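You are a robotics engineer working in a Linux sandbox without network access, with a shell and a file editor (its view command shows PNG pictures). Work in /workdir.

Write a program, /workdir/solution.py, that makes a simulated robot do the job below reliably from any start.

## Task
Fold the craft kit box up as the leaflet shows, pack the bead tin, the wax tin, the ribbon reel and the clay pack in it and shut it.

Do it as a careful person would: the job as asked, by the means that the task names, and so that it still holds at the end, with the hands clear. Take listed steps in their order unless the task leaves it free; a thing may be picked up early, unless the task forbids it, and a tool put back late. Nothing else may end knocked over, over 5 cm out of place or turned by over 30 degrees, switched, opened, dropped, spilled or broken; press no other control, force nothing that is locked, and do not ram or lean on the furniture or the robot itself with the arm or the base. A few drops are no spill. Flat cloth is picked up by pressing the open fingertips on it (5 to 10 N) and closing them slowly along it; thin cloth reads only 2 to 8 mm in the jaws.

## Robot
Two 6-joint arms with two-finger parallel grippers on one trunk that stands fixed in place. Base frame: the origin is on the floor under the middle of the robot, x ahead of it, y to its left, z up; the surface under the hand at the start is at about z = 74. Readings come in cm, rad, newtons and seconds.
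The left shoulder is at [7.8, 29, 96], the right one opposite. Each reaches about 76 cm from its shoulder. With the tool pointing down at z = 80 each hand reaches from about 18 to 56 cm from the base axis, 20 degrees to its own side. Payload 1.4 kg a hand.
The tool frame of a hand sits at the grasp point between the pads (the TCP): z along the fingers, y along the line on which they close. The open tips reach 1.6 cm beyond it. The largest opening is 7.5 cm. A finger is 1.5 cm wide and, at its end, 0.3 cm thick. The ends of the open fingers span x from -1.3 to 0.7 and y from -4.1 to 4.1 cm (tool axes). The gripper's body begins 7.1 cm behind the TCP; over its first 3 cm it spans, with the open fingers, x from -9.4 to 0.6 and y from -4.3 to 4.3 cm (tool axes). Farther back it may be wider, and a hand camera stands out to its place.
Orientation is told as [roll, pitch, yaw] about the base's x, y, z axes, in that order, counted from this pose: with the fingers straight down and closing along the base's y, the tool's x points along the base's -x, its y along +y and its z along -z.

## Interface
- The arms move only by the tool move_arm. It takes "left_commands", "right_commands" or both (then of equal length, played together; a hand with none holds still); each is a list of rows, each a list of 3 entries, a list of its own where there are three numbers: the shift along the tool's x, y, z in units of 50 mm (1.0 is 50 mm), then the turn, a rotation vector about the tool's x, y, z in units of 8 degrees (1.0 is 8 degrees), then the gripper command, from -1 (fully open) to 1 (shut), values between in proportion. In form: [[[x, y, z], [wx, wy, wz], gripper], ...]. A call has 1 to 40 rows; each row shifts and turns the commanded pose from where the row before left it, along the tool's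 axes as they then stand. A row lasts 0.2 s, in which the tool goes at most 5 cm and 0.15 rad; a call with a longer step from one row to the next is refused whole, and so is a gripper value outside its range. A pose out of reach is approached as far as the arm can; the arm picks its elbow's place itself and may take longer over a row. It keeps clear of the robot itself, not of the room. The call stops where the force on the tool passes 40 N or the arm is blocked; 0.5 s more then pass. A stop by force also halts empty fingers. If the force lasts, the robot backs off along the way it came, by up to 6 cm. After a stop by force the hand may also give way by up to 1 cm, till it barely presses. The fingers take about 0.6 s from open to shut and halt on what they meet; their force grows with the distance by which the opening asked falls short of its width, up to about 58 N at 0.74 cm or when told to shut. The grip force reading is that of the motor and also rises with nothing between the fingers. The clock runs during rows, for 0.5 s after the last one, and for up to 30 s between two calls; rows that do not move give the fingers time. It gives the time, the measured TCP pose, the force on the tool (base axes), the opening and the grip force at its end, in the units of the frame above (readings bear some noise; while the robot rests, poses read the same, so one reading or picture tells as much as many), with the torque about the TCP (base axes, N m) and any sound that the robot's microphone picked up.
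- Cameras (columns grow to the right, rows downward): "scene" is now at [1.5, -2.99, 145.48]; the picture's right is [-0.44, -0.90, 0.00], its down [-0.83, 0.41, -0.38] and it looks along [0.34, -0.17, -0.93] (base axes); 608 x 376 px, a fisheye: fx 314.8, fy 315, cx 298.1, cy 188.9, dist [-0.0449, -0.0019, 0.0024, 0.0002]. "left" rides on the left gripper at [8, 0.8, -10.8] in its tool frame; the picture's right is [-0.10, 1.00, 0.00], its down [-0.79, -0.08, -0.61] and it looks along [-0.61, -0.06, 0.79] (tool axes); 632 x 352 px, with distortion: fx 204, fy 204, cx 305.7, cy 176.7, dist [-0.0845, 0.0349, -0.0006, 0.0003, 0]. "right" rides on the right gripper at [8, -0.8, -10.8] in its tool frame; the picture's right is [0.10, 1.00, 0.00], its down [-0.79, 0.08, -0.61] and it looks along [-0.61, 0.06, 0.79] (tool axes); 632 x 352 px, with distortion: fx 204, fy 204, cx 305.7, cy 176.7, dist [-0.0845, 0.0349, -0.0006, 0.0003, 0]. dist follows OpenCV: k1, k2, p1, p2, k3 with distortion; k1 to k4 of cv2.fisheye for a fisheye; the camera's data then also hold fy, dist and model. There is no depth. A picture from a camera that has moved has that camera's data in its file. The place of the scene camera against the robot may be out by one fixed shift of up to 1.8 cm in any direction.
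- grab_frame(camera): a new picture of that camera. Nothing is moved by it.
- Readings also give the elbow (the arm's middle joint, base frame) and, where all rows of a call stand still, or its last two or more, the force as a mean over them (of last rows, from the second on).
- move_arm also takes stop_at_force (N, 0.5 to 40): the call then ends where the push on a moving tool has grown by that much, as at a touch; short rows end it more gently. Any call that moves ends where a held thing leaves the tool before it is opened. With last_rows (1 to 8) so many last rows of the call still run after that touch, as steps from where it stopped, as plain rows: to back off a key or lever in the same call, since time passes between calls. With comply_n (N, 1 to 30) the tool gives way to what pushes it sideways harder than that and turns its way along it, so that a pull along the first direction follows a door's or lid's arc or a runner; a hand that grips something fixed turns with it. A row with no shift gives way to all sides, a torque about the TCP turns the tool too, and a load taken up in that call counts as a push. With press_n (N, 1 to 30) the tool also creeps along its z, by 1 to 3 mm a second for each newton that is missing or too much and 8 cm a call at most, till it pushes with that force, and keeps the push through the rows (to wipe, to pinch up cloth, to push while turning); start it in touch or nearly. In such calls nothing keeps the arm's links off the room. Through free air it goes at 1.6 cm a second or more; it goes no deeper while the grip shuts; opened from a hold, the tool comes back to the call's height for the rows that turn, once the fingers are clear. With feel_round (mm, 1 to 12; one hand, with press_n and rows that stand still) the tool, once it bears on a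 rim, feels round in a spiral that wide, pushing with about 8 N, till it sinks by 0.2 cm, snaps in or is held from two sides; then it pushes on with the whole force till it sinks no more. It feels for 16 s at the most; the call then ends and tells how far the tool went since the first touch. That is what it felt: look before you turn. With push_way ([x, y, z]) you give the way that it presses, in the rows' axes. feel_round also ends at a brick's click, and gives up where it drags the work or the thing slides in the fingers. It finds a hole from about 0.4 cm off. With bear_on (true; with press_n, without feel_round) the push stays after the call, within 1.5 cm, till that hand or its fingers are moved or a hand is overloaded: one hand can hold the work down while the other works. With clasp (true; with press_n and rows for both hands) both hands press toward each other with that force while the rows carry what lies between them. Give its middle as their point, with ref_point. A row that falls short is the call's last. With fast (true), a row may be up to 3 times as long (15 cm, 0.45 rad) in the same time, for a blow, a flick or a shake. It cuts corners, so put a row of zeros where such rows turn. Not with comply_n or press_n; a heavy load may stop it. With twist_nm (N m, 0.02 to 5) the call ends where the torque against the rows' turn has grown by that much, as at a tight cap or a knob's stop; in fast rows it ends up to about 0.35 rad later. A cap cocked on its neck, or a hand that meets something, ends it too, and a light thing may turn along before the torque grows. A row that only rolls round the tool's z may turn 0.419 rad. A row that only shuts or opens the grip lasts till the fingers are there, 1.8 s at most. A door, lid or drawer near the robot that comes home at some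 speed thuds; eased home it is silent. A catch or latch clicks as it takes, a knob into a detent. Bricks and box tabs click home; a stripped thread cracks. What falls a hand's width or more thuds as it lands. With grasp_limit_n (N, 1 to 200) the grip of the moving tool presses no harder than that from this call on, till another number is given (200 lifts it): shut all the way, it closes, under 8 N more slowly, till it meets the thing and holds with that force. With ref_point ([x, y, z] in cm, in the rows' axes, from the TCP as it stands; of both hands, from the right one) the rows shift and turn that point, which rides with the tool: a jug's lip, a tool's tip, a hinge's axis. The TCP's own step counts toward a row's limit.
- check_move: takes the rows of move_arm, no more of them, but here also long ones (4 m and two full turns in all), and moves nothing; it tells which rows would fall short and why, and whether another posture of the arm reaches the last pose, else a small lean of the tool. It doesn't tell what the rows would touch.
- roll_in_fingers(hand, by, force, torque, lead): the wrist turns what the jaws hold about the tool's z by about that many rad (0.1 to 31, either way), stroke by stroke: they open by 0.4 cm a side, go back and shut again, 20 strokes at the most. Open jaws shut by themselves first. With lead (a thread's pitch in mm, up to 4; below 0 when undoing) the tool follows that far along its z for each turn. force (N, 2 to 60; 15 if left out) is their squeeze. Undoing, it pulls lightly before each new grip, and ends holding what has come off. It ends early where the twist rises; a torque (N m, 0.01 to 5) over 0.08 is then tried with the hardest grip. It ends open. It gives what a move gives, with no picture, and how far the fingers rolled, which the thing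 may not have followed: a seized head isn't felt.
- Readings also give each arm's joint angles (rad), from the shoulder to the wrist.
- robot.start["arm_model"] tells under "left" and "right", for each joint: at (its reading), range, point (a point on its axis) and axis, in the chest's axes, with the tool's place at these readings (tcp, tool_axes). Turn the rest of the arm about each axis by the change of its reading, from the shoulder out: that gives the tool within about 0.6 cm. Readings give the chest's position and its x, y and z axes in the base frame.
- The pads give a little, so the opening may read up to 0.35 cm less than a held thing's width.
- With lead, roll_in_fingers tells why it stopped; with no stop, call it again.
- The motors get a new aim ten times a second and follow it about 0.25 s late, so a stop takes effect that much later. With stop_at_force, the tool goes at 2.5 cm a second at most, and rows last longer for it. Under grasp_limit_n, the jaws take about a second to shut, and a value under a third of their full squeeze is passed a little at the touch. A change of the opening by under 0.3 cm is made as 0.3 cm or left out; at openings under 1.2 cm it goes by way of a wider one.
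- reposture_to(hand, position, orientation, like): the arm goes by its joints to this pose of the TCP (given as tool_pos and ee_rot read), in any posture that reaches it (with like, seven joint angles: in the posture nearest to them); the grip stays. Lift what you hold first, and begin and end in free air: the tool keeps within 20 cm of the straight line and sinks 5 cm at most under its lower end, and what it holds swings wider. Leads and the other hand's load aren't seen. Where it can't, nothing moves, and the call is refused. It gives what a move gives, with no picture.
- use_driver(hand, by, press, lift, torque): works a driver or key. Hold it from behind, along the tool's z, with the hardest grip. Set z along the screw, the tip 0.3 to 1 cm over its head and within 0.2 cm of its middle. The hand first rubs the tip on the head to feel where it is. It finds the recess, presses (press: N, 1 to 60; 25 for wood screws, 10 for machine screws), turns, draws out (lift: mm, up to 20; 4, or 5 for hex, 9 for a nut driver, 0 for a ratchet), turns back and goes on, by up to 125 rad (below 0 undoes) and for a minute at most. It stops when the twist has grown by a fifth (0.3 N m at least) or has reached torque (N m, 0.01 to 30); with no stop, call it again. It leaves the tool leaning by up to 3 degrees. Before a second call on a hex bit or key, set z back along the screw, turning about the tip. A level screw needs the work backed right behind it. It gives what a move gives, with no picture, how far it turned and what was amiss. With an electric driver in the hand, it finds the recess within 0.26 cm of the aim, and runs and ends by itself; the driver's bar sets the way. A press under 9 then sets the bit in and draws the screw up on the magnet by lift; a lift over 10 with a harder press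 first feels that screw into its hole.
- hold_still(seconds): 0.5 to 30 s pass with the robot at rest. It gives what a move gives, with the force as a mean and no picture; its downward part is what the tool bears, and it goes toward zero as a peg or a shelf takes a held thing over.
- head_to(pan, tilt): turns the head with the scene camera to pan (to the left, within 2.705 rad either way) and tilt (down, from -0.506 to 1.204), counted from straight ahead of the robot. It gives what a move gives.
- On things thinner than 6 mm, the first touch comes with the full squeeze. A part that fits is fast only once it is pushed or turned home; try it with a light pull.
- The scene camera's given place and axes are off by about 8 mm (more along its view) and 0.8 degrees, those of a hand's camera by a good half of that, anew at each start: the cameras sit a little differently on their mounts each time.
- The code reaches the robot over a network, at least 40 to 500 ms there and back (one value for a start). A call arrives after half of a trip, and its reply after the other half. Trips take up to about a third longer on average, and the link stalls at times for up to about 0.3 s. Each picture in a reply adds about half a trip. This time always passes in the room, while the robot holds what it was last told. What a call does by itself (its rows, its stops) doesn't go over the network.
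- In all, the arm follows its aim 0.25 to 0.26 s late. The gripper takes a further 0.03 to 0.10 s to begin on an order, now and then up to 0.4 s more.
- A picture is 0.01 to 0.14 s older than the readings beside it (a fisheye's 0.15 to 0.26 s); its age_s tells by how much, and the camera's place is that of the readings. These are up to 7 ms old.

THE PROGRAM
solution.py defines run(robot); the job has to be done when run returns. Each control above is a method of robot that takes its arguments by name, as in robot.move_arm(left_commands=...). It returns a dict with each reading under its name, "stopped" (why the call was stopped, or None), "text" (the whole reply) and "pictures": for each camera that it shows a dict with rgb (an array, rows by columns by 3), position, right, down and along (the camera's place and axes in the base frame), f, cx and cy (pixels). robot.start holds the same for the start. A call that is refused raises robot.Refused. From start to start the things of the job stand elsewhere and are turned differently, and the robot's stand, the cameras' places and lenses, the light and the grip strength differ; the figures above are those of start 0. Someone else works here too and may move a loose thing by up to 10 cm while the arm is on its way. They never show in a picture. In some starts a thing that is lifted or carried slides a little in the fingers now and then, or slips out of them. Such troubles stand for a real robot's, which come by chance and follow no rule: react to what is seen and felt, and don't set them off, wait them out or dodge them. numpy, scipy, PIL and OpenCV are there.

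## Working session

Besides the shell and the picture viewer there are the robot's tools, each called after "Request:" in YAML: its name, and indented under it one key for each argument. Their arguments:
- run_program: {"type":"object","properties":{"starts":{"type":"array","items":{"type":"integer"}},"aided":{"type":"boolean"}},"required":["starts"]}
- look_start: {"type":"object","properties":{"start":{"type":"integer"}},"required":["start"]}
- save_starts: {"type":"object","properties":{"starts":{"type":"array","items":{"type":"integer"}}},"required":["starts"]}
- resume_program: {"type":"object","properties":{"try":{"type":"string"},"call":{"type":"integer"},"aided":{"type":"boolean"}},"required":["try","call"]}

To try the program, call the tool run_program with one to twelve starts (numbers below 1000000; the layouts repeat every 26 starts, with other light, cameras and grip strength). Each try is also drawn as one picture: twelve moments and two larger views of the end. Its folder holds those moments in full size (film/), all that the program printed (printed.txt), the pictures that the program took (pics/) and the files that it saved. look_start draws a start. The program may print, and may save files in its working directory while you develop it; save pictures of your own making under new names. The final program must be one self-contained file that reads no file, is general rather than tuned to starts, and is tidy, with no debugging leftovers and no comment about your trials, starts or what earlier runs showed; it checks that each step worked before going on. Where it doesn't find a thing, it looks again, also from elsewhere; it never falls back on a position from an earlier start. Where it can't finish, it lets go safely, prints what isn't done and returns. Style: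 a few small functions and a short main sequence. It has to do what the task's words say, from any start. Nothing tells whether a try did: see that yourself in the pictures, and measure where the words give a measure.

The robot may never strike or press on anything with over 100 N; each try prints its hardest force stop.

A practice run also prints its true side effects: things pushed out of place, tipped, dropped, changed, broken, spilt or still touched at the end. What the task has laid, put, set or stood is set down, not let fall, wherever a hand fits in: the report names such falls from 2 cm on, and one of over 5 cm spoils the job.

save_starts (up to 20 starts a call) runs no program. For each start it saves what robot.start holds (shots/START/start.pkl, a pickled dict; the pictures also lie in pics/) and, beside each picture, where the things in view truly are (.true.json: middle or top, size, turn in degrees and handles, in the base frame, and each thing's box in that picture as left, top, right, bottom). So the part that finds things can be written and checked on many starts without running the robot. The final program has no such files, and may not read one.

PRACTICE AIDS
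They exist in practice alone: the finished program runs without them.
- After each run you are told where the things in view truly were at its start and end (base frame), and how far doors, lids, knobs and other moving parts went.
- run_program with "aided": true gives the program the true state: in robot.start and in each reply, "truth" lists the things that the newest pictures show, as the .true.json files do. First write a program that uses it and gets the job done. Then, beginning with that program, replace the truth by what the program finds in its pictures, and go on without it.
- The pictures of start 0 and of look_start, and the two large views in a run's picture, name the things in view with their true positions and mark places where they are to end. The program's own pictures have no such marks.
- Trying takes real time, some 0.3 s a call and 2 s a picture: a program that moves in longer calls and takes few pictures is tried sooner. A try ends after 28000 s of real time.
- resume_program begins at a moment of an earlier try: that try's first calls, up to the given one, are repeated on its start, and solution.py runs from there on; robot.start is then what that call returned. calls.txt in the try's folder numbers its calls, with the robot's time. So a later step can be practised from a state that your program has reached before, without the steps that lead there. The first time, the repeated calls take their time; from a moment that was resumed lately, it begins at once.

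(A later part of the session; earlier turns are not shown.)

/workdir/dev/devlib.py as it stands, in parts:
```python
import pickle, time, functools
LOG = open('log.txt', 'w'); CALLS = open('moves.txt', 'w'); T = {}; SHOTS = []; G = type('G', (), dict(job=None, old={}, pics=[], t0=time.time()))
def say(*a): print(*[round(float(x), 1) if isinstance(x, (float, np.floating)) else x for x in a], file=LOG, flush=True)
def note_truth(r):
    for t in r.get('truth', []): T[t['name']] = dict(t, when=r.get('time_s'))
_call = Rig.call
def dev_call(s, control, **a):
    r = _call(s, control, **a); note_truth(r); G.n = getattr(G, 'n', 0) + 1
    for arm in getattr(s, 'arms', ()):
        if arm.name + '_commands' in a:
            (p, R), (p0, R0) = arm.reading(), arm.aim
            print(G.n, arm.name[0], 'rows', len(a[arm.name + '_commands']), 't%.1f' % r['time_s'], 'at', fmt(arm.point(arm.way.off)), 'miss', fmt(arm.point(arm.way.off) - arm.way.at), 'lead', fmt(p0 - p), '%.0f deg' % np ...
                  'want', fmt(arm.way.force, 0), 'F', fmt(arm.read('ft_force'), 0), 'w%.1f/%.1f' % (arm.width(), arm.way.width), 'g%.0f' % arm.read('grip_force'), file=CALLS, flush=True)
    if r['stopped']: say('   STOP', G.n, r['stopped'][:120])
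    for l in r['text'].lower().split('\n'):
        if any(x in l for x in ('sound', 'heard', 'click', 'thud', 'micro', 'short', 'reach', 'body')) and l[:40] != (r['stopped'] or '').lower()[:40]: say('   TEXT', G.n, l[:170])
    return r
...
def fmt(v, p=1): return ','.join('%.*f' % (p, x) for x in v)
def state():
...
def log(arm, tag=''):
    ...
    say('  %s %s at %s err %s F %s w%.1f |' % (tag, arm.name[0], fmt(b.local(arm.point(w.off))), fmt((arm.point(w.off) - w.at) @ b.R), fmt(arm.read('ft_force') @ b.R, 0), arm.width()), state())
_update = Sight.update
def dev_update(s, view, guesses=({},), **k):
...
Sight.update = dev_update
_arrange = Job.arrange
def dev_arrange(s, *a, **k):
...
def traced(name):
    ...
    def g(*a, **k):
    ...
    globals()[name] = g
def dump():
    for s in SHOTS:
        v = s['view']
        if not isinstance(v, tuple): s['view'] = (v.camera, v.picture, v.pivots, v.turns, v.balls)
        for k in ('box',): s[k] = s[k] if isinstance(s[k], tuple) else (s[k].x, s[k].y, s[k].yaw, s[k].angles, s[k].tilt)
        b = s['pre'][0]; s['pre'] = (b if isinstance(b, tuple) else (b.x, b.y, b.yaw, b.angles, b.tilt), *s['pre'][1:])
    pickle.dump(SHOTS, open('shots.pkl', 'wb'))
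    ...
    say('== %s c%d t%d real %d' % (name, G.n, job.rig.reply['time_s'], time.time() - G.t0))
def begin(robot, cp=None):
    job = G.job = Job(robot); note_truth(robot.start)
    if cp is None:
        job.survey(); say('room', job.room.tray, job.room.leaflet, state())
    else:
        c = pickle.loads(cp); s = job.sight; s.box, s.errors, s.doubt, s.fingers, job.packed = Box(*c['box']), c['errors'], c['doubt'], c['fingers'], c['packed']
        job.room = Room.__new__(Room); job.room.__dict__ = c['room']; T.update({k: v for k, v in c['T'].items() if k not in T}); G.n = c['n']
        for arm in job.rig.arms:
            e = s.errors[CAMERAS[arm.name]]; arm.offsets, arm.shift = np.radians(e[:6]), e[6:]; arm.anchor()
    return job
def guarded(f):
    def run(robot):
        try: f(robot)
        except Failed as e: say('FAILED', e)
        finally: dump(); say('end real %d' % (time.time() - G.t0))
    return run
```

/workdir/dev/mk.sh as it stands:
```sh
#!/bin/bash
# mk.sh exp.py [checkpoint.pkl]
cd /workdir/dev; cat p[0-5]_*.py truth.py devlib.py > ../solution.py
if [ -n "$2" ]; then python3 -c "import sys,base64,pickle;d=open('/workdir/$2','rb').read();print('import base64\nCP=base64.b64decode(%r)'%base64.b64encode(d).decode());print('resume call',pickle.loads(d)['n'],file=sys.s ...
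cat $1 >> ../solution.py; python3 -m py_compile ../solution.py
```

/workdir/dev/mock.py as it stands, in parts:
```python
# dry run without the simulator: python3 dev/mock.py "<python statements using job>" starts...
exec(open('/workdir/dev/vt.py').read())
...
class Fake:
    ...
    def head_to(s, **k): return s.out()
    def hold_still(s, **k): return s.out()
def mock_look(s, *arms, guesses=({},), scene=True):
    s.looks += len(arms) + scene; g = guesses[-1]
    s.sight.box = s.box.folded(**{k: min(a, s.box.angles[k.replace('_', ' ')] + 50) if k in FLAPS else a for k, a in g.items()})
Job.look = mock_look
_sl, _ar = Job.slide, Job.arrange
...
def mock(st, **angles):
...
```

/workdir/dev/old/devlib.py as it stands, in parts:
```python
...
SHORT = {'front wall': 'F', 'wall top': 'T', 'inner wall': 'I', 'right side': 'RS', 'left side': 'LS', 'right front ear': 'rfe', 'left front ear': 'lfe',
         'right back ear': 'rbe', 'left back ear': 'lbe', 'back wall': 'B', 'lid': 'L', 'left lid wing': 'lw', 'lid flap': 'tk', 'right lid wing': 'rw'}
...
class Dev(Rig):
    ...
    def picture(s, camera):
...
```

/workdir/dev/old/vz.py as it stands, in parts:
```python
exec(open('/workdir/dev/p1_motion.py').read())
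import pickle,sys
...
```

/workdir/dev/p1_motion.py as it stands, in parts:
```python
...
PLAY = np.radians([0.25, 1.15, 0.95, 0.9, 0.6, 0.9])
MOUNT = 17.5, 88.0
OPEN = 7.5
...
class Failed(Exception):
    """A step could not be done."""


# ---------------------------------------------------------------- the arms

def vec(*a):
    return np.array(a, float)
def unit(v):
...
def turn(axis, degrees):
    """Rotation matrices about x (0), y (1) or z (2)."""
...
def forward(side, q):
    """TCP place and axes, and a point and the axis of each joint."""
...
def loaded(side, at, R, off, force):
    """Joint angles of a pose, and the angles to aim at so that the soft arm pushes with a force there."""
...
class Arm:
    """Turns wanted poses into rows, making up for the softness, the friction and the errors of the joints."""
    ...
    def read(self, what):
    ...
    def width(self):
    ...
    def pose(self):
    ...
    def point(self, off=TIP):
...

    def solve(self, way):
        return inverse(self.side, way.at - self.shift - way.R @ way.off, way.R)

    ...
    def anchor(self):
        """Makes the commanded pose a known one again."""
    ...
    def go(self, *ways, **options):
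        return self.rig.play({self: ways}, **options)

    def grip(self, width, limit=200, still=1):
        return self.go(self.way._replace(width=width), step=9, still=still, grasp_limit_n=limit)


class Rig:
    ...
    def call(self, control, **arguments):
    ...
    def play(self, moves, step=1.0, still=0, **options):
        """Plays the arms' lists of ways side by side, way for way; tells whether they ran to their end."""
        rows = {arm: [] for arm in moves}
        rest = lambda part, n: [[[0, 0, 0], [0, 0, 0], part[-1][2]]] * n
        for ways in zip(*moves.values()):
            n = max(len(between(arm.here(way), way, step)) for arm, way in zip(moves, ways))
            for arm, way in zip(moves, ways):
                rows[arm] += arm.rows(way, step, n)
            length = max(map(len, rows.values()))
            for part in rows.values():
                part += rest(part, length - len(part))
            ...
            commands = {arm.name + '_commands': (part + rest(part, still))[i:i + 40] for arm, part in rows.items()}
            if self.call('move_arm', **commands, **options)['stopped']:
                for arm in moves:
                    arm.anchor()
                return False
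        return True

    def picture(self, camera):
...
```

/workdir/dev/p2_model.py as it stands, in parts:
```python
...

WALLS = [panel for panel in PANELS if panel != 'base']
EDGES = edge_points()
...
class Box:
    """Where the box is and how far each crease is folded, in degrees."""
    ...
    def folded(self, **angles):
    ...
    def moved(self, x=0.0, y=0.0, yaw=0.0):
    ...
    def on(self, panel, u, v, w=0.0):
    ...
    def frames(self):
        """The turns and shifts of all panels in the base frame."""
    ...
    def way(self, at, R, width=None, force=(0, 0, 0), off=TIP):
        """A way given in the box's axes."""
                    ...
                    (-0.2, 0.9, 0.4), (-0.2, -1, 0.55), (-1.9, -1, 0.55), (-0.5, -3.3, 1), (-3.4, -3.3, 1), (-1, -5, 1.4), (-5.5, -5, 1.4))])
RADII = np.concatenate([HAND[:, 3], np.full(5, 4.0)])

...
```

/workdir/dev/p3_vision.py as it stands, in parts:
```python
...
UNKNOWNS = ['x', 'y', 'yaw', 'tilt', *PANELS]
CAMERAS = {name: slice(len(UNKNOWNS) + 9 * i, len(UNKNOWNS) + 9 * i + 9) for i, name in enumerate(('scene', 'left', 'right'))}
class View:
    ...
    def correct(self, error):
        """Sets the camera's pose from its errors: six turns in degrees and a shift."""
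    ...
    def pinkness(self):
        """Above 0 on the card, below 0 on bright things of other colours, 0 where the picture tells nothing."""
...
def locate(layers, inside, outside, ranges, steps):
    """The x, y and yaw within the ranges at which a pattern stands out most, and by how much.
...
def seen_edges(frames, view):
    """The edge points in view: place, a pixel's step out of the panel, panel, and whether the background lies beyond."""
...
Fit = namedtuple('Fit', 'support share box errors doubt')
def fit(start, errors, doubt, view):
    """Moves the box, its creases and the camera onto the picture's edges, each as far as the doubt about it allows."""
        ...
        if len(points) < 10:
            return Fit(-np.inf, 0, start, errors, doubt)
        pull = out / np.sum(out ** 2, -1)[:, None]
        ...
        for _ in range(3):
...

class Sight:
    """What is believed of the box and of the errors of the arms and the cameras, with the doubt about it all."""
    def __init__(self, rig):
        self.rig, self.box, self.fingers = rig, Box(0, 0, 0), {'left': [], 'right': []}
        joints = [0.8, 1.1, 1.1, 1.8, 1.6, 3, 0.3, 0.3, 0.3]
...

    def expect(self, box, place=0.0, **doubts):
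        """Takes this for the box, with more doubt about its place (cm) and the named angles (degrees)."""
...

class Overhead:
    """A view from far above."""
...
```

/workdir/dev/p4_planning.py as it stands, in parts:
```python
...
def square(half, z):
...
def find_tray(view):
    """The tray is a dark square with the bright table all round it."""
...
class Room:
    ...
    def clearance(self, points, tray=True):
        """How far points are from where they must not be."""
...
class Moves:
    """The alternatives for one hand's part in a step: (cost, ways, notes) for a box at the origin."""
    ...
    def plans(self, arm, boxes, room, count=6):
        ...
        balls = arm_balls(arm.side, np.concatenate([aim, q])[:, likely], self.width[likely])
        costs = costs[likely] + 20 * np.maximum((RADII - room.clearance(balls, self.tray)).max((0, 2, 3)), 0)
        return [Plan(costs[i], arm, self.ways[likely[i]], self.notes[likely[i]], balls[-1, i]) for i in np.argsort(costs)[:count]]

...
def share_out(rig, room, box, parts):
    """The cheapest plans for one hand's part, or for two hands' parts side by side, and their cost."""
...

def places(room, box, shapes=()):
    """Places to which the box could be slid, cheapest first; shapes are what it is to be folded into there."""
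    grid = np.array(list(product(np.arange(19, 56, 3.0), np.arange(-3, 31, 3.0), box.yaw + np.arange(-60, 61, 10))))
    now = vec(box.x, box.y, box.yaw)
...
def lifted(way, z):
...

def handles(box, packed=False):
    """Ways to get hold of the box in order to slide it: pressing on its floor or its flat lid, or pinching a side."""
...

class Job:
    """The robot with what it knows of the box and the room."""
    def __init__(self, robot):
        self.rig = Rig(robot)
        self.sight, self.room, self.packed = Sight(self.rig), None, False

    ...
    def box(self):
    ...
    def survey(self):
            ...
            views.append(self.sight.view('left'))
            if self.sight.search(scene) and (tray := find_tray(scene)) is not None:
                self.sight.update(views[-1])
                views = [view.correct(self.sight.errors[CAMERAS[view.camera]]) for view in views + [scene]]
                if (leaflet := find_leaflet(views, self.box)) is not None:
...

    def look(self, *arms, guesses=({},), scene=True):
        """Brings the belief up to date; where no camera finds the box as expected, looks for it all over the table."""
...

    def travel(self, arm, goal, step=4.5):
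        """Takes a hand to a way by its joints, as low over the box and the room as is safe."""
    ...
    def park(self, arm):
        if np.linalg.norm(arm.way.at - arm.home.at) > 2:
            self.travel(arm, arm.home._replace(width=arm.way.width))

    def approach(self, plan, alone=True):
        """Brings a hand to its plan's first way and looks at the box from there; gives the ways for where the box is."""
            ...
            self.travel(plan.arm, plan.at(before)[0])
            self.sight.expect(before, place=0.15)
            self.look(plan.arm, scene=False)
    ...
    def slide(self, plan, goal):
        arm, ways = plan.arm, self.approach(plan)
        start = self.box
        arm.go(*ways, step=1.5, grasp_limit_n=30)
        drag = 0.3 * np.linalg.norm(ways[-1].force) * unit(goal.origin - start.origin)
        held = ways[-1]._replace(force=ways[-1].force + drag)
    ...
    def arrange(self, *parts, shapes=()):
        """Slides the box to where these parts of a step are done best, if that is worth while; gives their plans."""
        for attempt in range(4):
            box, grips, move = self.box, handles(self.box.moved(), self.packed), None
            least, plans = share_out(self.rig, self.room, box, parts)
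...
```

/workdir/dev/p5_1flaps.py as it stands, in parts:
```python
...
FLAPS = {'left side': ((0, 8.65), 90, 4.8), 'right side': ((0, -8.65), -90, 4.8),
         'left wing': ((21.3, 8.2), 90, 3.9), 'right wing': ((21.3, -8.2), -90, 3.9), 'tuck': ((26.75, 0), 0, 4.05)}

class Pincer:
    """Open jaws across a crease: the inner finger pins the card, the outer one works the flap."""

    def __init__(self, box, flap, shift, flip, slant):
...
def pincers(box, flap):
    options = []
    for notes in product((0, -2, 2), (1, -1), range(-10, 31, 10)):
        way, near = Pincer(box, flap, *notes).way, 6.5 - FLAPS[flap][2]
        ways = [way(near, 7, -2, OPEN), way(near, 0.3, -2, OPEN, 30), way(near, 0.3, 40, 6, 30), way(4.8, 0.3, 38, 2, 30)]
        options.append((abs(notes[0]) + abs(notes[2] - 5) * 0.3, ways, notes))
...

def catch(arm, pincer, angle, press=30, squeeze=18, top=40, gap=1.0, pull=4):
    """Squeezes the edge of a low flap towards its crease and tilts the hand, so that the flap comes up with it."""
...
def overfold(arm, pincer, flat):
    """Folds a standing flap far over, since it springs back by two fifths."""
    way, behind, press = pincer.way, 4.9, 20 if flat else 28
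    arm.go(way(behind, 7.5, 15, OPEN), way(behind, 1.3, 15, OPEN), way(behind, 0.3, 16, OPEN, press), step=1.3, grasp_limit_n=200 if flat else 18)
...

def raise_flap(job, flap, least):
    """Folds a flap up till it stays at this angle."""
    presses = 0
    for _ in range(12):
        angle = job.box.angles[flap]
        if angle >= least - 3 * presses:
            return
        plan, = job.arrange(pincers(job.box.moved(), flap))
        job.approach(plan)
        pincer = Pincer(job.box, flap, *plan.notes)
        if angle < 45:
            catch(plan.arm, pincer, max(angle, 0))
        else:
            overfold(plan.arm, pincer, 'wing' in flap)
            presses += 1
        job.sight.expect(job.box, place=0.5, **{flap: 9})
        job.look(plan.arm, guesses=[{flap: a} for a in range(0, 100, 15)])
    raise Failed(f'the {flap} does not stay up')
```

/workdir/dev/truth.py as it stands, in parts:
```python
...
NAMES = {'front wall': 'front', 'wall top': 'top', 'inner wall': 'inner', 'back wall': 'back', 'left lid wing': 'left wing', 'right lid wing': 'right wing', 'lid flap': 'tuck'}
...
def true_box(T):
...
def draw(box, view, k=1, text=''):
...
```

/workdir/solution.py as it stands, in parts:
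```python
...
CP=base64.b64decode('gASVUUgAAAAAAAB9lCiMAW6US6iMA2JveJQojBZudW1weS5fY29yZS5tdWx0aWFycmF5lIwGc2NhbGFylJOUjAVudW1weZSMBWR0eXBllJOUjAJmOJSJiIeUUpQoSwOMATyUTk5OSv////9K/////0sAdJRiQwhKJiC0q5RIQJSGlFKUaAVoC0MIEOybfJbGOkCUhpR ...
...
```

```bash
cd /workdir; python3 - <<'E'
s=open('dev/p1_motion.py').read()
s=s.replace('''    """A step could not be done."""
''','''    """A step could not be done."""


class Halted(Exception):
    """A move was stopped, or a hand did not get to where it should."""
''')
s=s.replace('''"""Plays the arms' lists of ways side by side, way for way; tells whether they ran to their end."""''','''"""Plays the arms' lists of ways side by side, way for way."""''')
s=s.replace('''            if self.call('move_arm', **commands, **options)['stopped']:
                for arm in moves:
                    arm.anchor()
                return False
        return True
''','''            if self.call('move_arm', **commands, **options)['stopped']:
                raise Halted(self.reply['stopped'])
        if any(np.linalg.norm(arm.miss()) > 3.5 for arm in moves):
            raise Halted('a hand has strayed')
''')
s=s.replace('''    def solve(self, way):''','''    def miss(self):
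        return self.way.at - self.point(self.way.off)

    def solve(self, way):''')
s=s.replace("        return self.rig.play({self: ways}, **options)","        self.rig.play({self: ways}, **options)").replace("        return self.go(self.way._replace(width=width), step=9","        self.go(self.way._replace(width=width), step=9")
open('dev/p1_motion.py','w').write(s)

s=open('dev/p3_vision.py').read()
a=s.index("    def expect(self"); b=s.index("class Overhead")
s=s[:a]+'''    def expect(self, box=None, guesses=({},), place=0.0, **doubts):
        """Sets what the next look starts from: guesses at the angles, and more doubt about the place (cm) and the named angles."""
        doubts = {'x': place, 'y': place, 'yaw': 4 * place, **{k.replace('_', ' '): d for k, d in doubts.items()}}
        self.box, self.guesses = box or self.box, guesses
        self.doubt = self.doubt + np.diag(np.square([doubts.get(name, 0) for name in UNKNOWNS] + [0] * 27))

    def follow(self, box, views):
        """Fits a guess to one view after the other: the support for it, the views that agree, and the belief that results."""
        support, seen, errors, doubt = 0, 0, self.errors, self.doubt
        for view in views:
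            drift = np.zeros(len(doubt))
            drift[CAMERAS[view.camera]] = (view.camera != 'scene') * vec(0.03, 0.03, 0.03, 0.2, 0.2, 0.2, 0.12, 0.12, 0.12)
            found = fit(box, errors, doubt + np.diag(drift ** 2), view)
            support += found.support
            if found.share > 0.55:
                seen, (box, errors, doubt) = seen + 1, found[2:]
        return support, seen, (box, errors, doubt)

    def update(self, views):
        """Takes the guess that the views support most; tells whether the box was seen."""
        _, seen, belief = max((self.follow(self.box.folded(**guess), views) for guess in self.guesses), key=lambda option: option[0])
        if seen:
            (self.box, self.errors, self.doubt), self.guesses = belief, ({},)
        for arm in self.rig.arms:
            error = self.errors[CAMERAS[arm.name]]
            arm.offsets, arm.shift = np.radians(error[:6]), error[6:]
        for view in views:
            view.correct(self.errors[CAMERAS[view.camera]])
        return seen > 0

    def search(self, scene, *views):
        """Looks for the box, folded as it is believed to be, all over the table."""
        shape = self.box.moved()
        points, out, _, rim = seen_edges(shape.frames(), Overhead(scene.picture))
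        points, out = points[rim][::4], unit(out[rim][::4])
        (x, y, yaw), _ = locate([(scene, scene.pinkness())], np.vstack([points - 1.2 * out, points - 3.5 * out]), points + 1.5 * out,
                                [(18, 62), (-10, 38), (-120, 130)], (2, 2, 10))
        self.expect(shape.moved(x, y, yaw), self.guesses, place=1)
        return self.update([scene, *views])


'''+s[b:]
s=s.replace("return Fit(-np.inf, 0, start, errors, doubt)","return Fit(0, 0, start, errors, doubt)")
s=s.replace("self.rig, self.box, self.fingers = rig, Box(0, 0, 0), {'left': [], 'right': []}","self.rig, self.box, self.guesses, self.fingers = rig, Box(0, 0, 0), ({},), {'left': [], 'right': []}")
open('dev/p3_vision.py','w').write(s)

s=open('dev/p4_planning.py').read()
s=s.replace("""        costs = costs[likely] + 20 * np.maximum((RADII - room.clearance(balls, self.tray)).max((0, 2, 3)), 0)
""","""        lead = np.linalg.norm(balls[:len(boxes), ..., FINGER_BALL, :] - balls[len(boxes):, ..., FINGER_BALL, :], axis=-1).max((0, 2))
        costs = costs[likely] + 20 * np.maximum((RADII - room.clearance(balls, self.tray)).max((0, 2, 3)), 0) + 10 * np.maximum(lead - LEAD, 0)
""")
s=s.replace('''def places(room, box, shapes=()):
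    """Places to which the box could be slid, cheapest first; shapes are what it is to be folded into there."""
    grid = np.array(list(product(np.arange(19, 56, 3.0), np.arange(-3, 31, 3.0), box.yaw + np.arange(-60, 61, 10))))''','''def upright(box):
    return [s for s, side in SIDES.items() if box.angles[side] > 60]


def places(room, box, shapes=()):
    """Places to which the box could be slid, cheapest first; shapes are what it is to be folded into there."""
    turns = np.arange(-60, 61, 10) if upright(box) else np.zeros(1)
    grid = np.array(list(product(np.arange(19, 56, 3.0), np.arange(-3, 31, 3.0), box.yaw + turns)))''')
a=s.index("def handles("); b=s.index("class Job")
s=s[:a]+'''def wall_grip(box, s, u, pitch, flip, depth=2.5, roll=5):
    """Ways from above a side wall to a pinch on it."""
    R, leaning = turn(0, -s * roll) @ pose(pitch, yaw=flip), box.folded(**{SIDES[s]: 90 - roll})
    top, at = box.on(SIDES[s], u, s * 13.45), leaning.on(SIDES[s], u, s * (13.45 - depth))
    return [box.way(top + 3.5 * R[:, 2], R, 4), box.way(top - R[:, 2], R, 4), box.way(at, R, 3), box.way(at, R, 0)]


def handles(box):
    """Ways to get hold of the box in order to slide it: pinching a side that stands, or else pressing on the flat blank."""
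    options = [(abs(pitch) / 10, wall_grip(box, s, u, pitch, flip), None)
               for s, u, flip, pitch in product(upright(box), (-2, 2), (0, 180), range(-30, 46, 15))]
    return Moves(options or [(pitch / 10, [box.way(vec(u, 0, z), pose(pitch, heading=heading), 6, (0, 0, -push))
                                           for z, push in ((8, 0), (1.2, 0), (0.3, 9))], None)
                             for u, heading, pitch in product((-2.5, 2.5, 18), range(-180, 180, 20), (0, 15, 30))])


'''+s[b:]
s=s.replace("self.sight, self.room, self.packed = Sight(self.rig), None, False","self.sight, self.room = Sight(self.rig), None")
s=s.replace("""            if self.sight.search(scene) and (tray := find_tray(scene)) is not None:
                self.sight.update(views[-1])
""","""            if self.sight.search(scene, views[-1]) and (tray := find_tray(scene)) is not None:
""")
a=s.index("    def look("); b=s.index("    def travel(")
s=s[:a]+'''    def look(self, *arms, scene=True):
        """Brings the belief up to date; where no camera finds the box as expected, looks for it all over the table."""
        hands = [self.sight.view(arm.name) for arm in arms or self.busy()]
        whole = [self.sight.view('scene')] if scene else []
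        if not self.sight.update(hands + whole) and not self.sight.search(*whole or [self.sight.view('scene')], *hands):
            raise Halted('the box is not seen')

    def busy(self):
        return [arm for arm in self.rig.arms if np.linalg.norm(arm.way.at - arm.home.at) > 2]

    def withdraw(self):
        """Lets go and takes the hands up and away."""
        for _ in range(4):
            try:
                for arm in self.rig.arms:
                    arm.anchor()
                for arm in self.busy():
                    arm.grip(max(arm.width(), 4))
                    arm.go(lifted(arm.way, 12), step=2)
                for arm in self.busy():
                    self.park(arm)
                return
            except Halted:
                continue

    def complete(self, what, done, work, tries):
        """Works and looks till the box is as it should be."""
        for _ in range(tries):
            try:
                if self.sight.guesses != ({},):
                    self.look()
                if done():
                    return
                work()
                self.look()
            except Halted:
                self.withdraw()
                self.sight.expect(guesses=(*self.sight.guesses, {}), place=1.5)
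        if not done():
            raise Failed(what)

'''+s[b:]
s=s.replace("""        if np.linalg.norm(arm.way.at - arm.home.at) > 2:
            self.travel(""","""        if arm in self.busy():
            self.travel(""")
s=s.replace("self.sight.expect(before, place=0.15)","self.sight.expect(place=0.15)")
s=s.replace("""        start = self.box
        arm.go(*ways, step=1.5, grasp_limit_n=30)
""","""        start = self.box
        arm.go(*ways, step=1.5, still=2, grasp_limit_n=30)
""")
s=s.replace("handles(self.box.moved(), self.packed)","handles(self.box.moved())")
open('dev/p4_planning.py','w').write(s)

s=open('dev/p2_model.py').read()
s=s.replace("WALLS = [panel","SIDES = {1: 'left side', -1: 'right side'}\nWALLS = [panel")
s=s.replace("RADII = np","FINGER_BALL = 15\nRADII = np")
open('dev/p2_model.py','w').write(s)
s=open('dev/p1_motion.py').read()
s=s.replace("MOUNT = 17.5","LEAD = 10.0\nMOUNT = 17.5")
open('dev/p1_motion.py','w').write(s)

s=open('dev/p5_1flaps.py').read()
s=s.replace("ways = [way(near, 7, -2, OPEN), way(near, 0.3, -2, OPEN, 30), way(near, 0.3, 40, 6, 30), way(4.8, 0.3, 38, 2, 30)]","ways = [way(near, 7, -2, OPEN), way(near, 0.3, -2, OPEN, PRESS), way(near, 0.3, 40, 6, PRESS), way(4.8, 0.3, 38, 2, PRESS)]")
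s=s.replace("\n\nclass Pincer:","PRESS = 24\n\n\nclass Pincer:")
s=s.replace("press=30, squeeze=18","press=PRESS, squeeze=16").replace("20 if flat else 28","20 if flat else PRESS")
a=s.index("def raise_flap")
s=s[:a]+'''def raise_flap(job, flap, least):
    """Folds a flap up till it stays at this angle."""
    presses = []

    def work():
        plan, = job.arrange(pincers(job.box.moved(), flap))
        job.approach(plan)
        pincer, angle = Pincer(job.box, flap, *plan.notes), job.box.angles[flap]
        job.sight.expect(guesses=[{flap: a} for a in range(0, 100, 15)], place=0.5, **{flap: 9})
        if angle < 50:
            catch(plan.arm, pincer, max(angle, 0))
        else:
            overfold(plan.arm, pincer, 'wing' in flap)
            presses.append(angle)

    job.complete(f'the {flap} is not up', lambda: job.box.angles[flap] >= least - 4 * len(presses), work, 12)


def raise_sides(job):
    for side in sorted(SIDES.values(), key=lambda side: share_out(job.rig, job.room, job.box, [pincers(job.box.moved(), side)])[0]):
        raise_flap(job, side, 86)
'''
open('dev/p5_1flaps.py','w').write(s)

s=open('dev/devlib.py').read()
a=s.index("_update = Sight.update"); b=s.index("_arrange = Job")
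s=s[:a]+'''def raw(b): return (b.x, b.y, b.yaw, b.angles, b.tilt)
_update = Sight.update
def dev_update(s, views):
    pre = (raw(s.box), s.errors.copy(), s.doubt.copy()); guesses = s.guesses; ok = _update(s, views); n = len(SHOTS)
    SHOTS.append(dict(views=[(v.camera, v.picture, v.pivots, v.turns, v.balls) for v in views], pre=pre, guesses=guesses, T=dict(T), ok=ok, box=raw(s.box), errors=s.errors, cp=snapshot(G.job)))
    for v in views: cv2.imwrite('look%03d%s.jpg' % (n, v.camera[0]), draw(s.box, v, 1))
    if 'craft kit box' in T:
        b = true_box(T); bad = {SHORT[k]: '%d/%d' % (s.box.angles[k], v) for k, v in b.angles.items() if abs(s.box.angles[k] - v) > (6 if 'ear' not in k or v > 0 else 15) and any(NAMES.get(m[14:], m[14:]) == k and t['when'] >= G.moved for m, t in T.items())}
        off = vec(s.box.x - b.x, s.box.y - b.y, s.box.yaw - b.yaw, s.box.tilt - b.tilt)
        if not ok or bad or abs(off[2:]).max() > 4 or abs(off[:2]).max() > 2.2: say('   look', n, ''.join(v.camera[0] for v in views), ok, fmt(off), bad)
    elif not ok: say('   look', n, ''.join(v.camera[0] for v in views), ok)
    return ok
Sight.update = dev_update
'''+s[b:]
s=s.replace("T[t['name']] = dict(t, when=r.get('time_s'))","T[t['name']] = dict(t, when=G.n)").replace("dict(job=None,","dict(n=0, moved=0, job=None,")
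s=s.replace("r = _call(s, control, **a); note_truth(r); G.n = getattr(G, 'n', 0) + 1","r = _call(s, control, **a); note_truth(r); G.n += 1; G.moved = G.n")
a=s.index("def dump():"); b=s.index("def begin(")
s=s[:a]+'''_withdraw = Job.withdraw
def dev_withdraw(s):
    import sys; say('   HALTED c%d' % G.n, str(sys.exc_info()[1])[:20]); _withdraw(s)
Job.withdraw = dev_withdraw
def dump(): pickle.dump(SHOTS, open('shots.pkl', 'wb'))
def snapshot(job):
    s = job.sight
    return dict(n=G.n, box=raw(job.box), errors=s.errors, doubt=s.doubt, fingers={k: list(v) for k, v in s.fingers.items()}, room=job.room and job.room.__dict__, T=dict(T))
def checkpoint(job, name):
    pickle.dump(snapshot(job), open('cp_%s.pkl' % name, 'wb'))
    say('== %s c%d t%d real %d' % (name, G.n, job.rig.reply['time_s'], time.time() - G.t0))
'''+s[b:]
s=s.replace("s.box, s.errors, s.doubt, s.fingers, job.packed = Box(*c['box']), c['errors'], c['doubt'], c['fingers'], c['packed']","s.box, s.errors, s.doubt, s.fingers = Box(*c['box']), c['errors'], c['doubt'], c['fingers']")
s=s.replace("except Failed as e:","except (Failed, Halted) as e:")
open('dev/devlib.py','w').write(s)

s=open('dev/mock.py').read()
a=s.index("def mock_look"); b=s.index("Job.look = mock")
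s=s[:a]+'''def mock_look(s, *arms, scene=True):
    s.looks += len(arms or s.busy()) + scene; g = s.sight.guesses[-1]; s.sight.guesses = ({},)
    s.sight.box = s.box.folded(**{k: min(a, s.box.angles[k.replace('_', ' ')] + 55) if k in FLAPS else a for k, a in g.items()})
Arm.miss = lambda s: np.zeros(3)
'''+s[b:]
open('dev/mock.py','w').write(s)
E
cat > dev/x1.py <<'E'
for n in ('catch', 'overfold'): traced(n)
@guarded
def run(robot):
    job = begin(robot, CP)
    raise_sides(job); checkpoint(job, 'sides')
E
python3 dev/mock.py "raise_sides(job)"
```

```text
0 (37,16,-8) l2 l2 l2 l2 | c30 t78 p12 cpu0/0
1 (33,11,43) >l0(37,24,43) l7 l7 >l0(40,18,23) l2 l2 | c38 t106 p18 cpu1/0
2 (34,14,-19) l4 l4 >l0(37,12,-29) l2 l2 | c34 t90 p15 cpu0/0
3 (29,14,48) >l0(37,24,48) l12 l12 >l0(43,21,28) l2 l2 | c38 t109 p18 cpu1/0
4 (38,19,0) l2 l2 >l0(40,21,0) l2 l2 | c34 t89 p15 cpu0/0
5 (39,15,9) l2 l2 l6 l6 | c30 t80 p12 cpu0/0
6 (33,18,53) >l0(34,27,53) l4 l4 >l0(40,30,53) l2 l2 | c38 t106 p18 cpu0/0
7 (35,19,-8) l2 l2 l2 l2 | c30 t79 p12 cpu0/0
8 (45,17,-37) l2 l2 l2 l2 | c30 t80 p12 cpu0/0
9 (35,16,2) l2 l2 >l0(37,21,2) l2 l2 | c34 t88 p15 cpu0/0
10 (40,20,-33) l2 l2 >l0(40,18,-33) l2 l2 | c34 t89 p15 cpu0/0
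11 (35,20,-13) l2 l2 >l0(37,18,-13) l2 l2 | c34 t88 p15 cpu0/0
12 (42,11,9) l24 l24 >r0(40,6,-1) l2 l2 | c36 t98 p15 cpu0/0 room(-2.66, 'work', 28, array([45., 27., 92.]))
13 (33,12,-1) l4 l4 l4 l4 | c30 t80 p12 cpu0/0
14 (34,7,69) >l0(34,9,69) r33 r33 >l0(43,18,29) l2 l2 | c40 t119 p18 cpu1/0
15 (39,17,29) >l0(37,21,29) l4 l4 >l0(40,18,19) l2 l2 | c38 t106 p18 cpu0/0
16 (36,17,-33) l2 l2 l4 l4 | c30 t79 p12 cpu0/0
17 (40,11,8) l2 l2 >l0(43,15,-12) l2 l2 | c34 t89 p15 cpu0/0
18 (31,15,-14) >l0(34,15,-14) l12 l12 >l0(37,18,-14) l2 l2 | c38 t102 p18 cpu0/0
19 (48,21,-2) l10 l10 >l0(49,15,-12) l2 l2 | c34 t89 p15 cpu0/0
20 (39,16,59) l47 l47 >l0(37,21,19) l2 l2 | c34 t101 p15 cpu1/0 room(-4.64, 'work', 0, array([18., 22., 87.]))
21 (42,20,38) l29 l29 >l0(40,24,18) l2 l2 | c34 t90 p15 cpu0/0 room(-2.41, 'work', 2, array([34., 38., 82.]))
22 (33,11,5) l4 l4 l4 l4 | c30 t79 p12 cpu0/0
23 (31,20,-13) >l0(43,12,-13) l19 l19 >r13(43,6,-3) l2 l2 | c40 t112 p18 cpu1/0 room(-2.31, 'work', 28, array([48., 26., 91.]))
24 (40,20,-15) l2 l2 l2 l2 | c30 t79 p12 cpu0/0
25 (29,15,4) l6 l6 >l2(34,18,-6) l2 l2 | c34 t88 p15 cpu0/0
```

```bash
cd /workdir; cat > tmp/q.py <<'E'
exec(open('/workdir/dev/vt.py').read())
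for box,flap,notes in ((Box(37.7,16.8,-8),'left side',(0,1,10)),(Box(37,17,-31),'right side',(0,1,10)),(Box(49,26,29),'left side',(0,-1,10)),(Box(49.2,26.8,25),'right side',(0,1,10))):
  for N in (30,24):
    way=Pincer(box,flap,*notes).way; out=[]
    for w in (way(1.7,.3,-2,7.5,N),way(1.7,.3,40,4,N,4),way(4.9,.3,35,2.5,N)):
        q,a=loaded(1,w.at,w.R,w.off,w.force); (p,R),(p2,R2)=forward(1,q)[:2],forward(1,a)[:2]
        out.append('%.1f/%d q%s'%(np.linalg.norm(p-p2),np.degrees(Rotation.from_matrix(R.T@R2).magnitude()),(a-q).round(2).tolist()))
    print(flap,N,*out)
E
python3 tmp/q.py; grep -h -B2 -A1 blocked runs/03*/log.txt | head -30
```

```text
left side 30 6.8/11 q[0.0, 0.12, 0.06, -0.02, 0.13, 0.02] 9.2/18 q[0.02, 0.11, 0.03, -0.22, -0.32, -0.08] 8.0/14 q[0.0, 0.11, 0.04, -0.19, -0.25, -0.07]
left side 24 5.5/9 q[0.0, 0.09, 0.05, -0.02, 0.11, 0.02] 7.7/15 q[0.02, 0.09, 0.03, -0.18, -0.27, -0.07] 6.5/11 q[0.0, 0.09, 0.03, -0.15, -0.2, -0.05]
right side 30 6.9/11 q[0.0, 0.12, 0.06, -0.01, -0.12, 0.02] 9.4/20 q[-0.02, 0.11, 0.04, -0.12, 0.36, -0.08] 7.9/15 q[0.0, 0.11, 0.05, -0.11, 0.27, -0.07]
right side 24 5.5/9 q[0.0, 0.09, 0.05, -0.01, -0.1, 0.02] 7.8/17 q[-0.02, 0.09, 0.03, -0.1, 0.3, -0.07] 6.4/12 q[0.0, 0.09, 0.04, -0.09, 0.22, -0.05]
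left side 30 9.9/17 q[0.0, 0.14, 0.08, 0.06, 0.13, -0.02] 11.6/19 q[0.02, 0.13, 0.04, -0.33, -0.27, 0.08] 10.3/13 q[0.0, 0.14, 0.05, -0.27, -0.2, 0.07]
left side 24 8.0/14 q[0.0, 0.11, 0.06, 0.05, 0.1, -0.02] 9.7/16 q[0.02, 0.1, 0.03, -0.28, -0.23, 0.07] 8.3/10 q[0.0, 0.12, 0.04, -0.21, -0.16, 0.05]
right side 30 10.7/10 q[0.0, 0.17, 0.08, -0.08, -0.08, 0.02] 18.3/33 q[-0.02, 0.17, 0.1, 0.25, 0.31, -0.08] 15.2/27 q[0.0, 0.16, 0.09, 0.17, 0.25, -0.07]
right side 24 8.5/8 q[0.0, 0.14, 0.06, -0.06, -0.07, 0.02] 15.1/27 q[-0.02, 0.14, 0.08, 0.21, 0.25, -0.07] 12.3/21 q[0.0, 0.13, 0.07, 0.14, 0.2, -0.05]
left wing 35 d2.8 | sq t-2 a35 w6.00 g11 x-2.0 | up t17 a92 w3.77 g0 x-2.6 | top t38 a157 w1.00 g3 x-2.7 | shut t35 a154 w0.95 g31 x-2.5 t864 box 24.8 18.6 78.1 y9 t31 lw87
{'flip': 1, 'slant': 0, 'shift': 0, 'length': 3.95} 1.5 0.2
   STOP stopped in row 11 (left hand): the arm was blocked (hand on something outside); the commanded pose is now the 
   STOP stopped in row 21 (left hand): the arm was blocked (hand on something outside); the commanded pose is now the 
   STOP stopped in row 16 (left hand): the arm was blocked (hand on something outside); the commanded pose is now the 
tuck 0 d2.1 | sq t-3 a0 w4.88 g10 x-1.5 | up t22 a9 w3.60 g0 x-0.2 | top t39 a9 w3.60 g0 x-1.6 | shut t33 a9 w0.00 g4 x-1.6 t899 box 24.2 18.6 78.1 y9 t31 lw86 lid flap9
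   STOP stopped in row 10 (left hand): the arm was blocked; the commanded pose is now the measured one
   STOP stopped (left hand): the held thing left the tool; the commanded pose is now the measured one
   STOP stopped in row 16 (left hand): the arm was blocked (hand on something outside); the commanded pose is now the 
tuck 9 d2.1 | sq t-3 a9 w5.10 g10 x-1.3 | up t19 a38 w4.85 g12 x-1.6 | top t41 a53 w3.38 g4 x-0.1 | shut t39 a56 w2.48 g11 x0.4 t932 box 24.0 18.2 78.1 y9 t31 lid flap29
   STOP stopped in row 10 (left hand): the arm was blocked (hand on something outside); the commanded pose is now the 
   STOP stopped in row 16 (left hand): the arm was blocked; the commanded pose is now the measured one
tuck 29 d2.5 | sq t-3 a30 w5.08 g12 x-1.8 | up t17 a79 w3.52 g0 x-2.1 | top t40 a98 w2.62 g1 x-1.2 | shut t36 a123 w0.25 g19 x-0.6 t960 box 23.9 18.0 78.1 y9 t31 lid flap69
```

```bash
cd /workdir; sed -i 's/^LEAD = 10.0/LEAD = 11.0/' dev/p1_motion.py; sed -i 's/product((0, -2, 2), (1, -1), range(-10, 31, 10))/product((0, -2, 2, -4, 4), (1, -1), range(-20, 41, 10))/; s/way(near, 0.3, 40, 6, PRESS), way(4.8/way(near, 0.3, 40, 6, PRESS, 3), way(4.8/' dev/p5_1flaps.py; python3 dev/mock.py "raise_sides(job)" 3 12 14 18 19 20 21 23
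```

```text
3 (29,14,48) >l0(34,21,48) l11 l11 >l0(43,21,28) l2 l2 | c38 t109 p18 cpu1/0
12 (42,11,9) l28 l28 >r0(40,6,-1) l2 l2 | c36 t97 p15 cpu0/0 room(-2.66, 'work', 28, array([45., 27., 92.]))
14 (34,7,69) >l0(37,12,69) l30 l30 >l0(37,24,19) l2 l2 | c38 t110 p18 cpu1/0 room(-4.4, 'work', 27, array([17., 25., 88.]))
18 (31,15,-14) l9 l9 >l0(37,18,-14) l2 l2 | c34 t89 p15 cpu0/0
19 (48,21,-2) l6 l6 >l0(49,15,-12) l2 l2 | c34 t89 p15 cpu0/0
20 (39,16,59) l23 l23 >l0(40,24,19) l2 l2 | c34 t101 p15 cpu0/0 room(-4.64, 'work', 0, array([18., 23., 88.]))
21 (42,20,38) >l0(46,21,38) l20 l20 >l0(40,24,18) l2 l2 | c38 t107 p18 cpu1/0 room(-2.23, 'work', 2, array([34., 37., 82.]))
23 (31,20,-13) >l0(43,12,-13) l6 l6 >r13(43,6,-3) l2 l2 | c40 t112 p18 cpu0/0 room(-2.31, 'work', 28, array([48., 26., 91.]))
```

```bash
cd /workdir; python3 - <<'E'
s=open('dev/devlib.py').read()
s=s.replace("        finally: dump();","        finally:\n            if G.job and getattr(G, 'quiet', True): G.job.rig.picture('scene'); say('last', state()); robot.head_to(pan=-2.4, tilt=-0.4)\n            dump();")
open('dev/devlib.py','w').write(s)
E
dev/mk.sh x1.py
```

```text
(no output)
```

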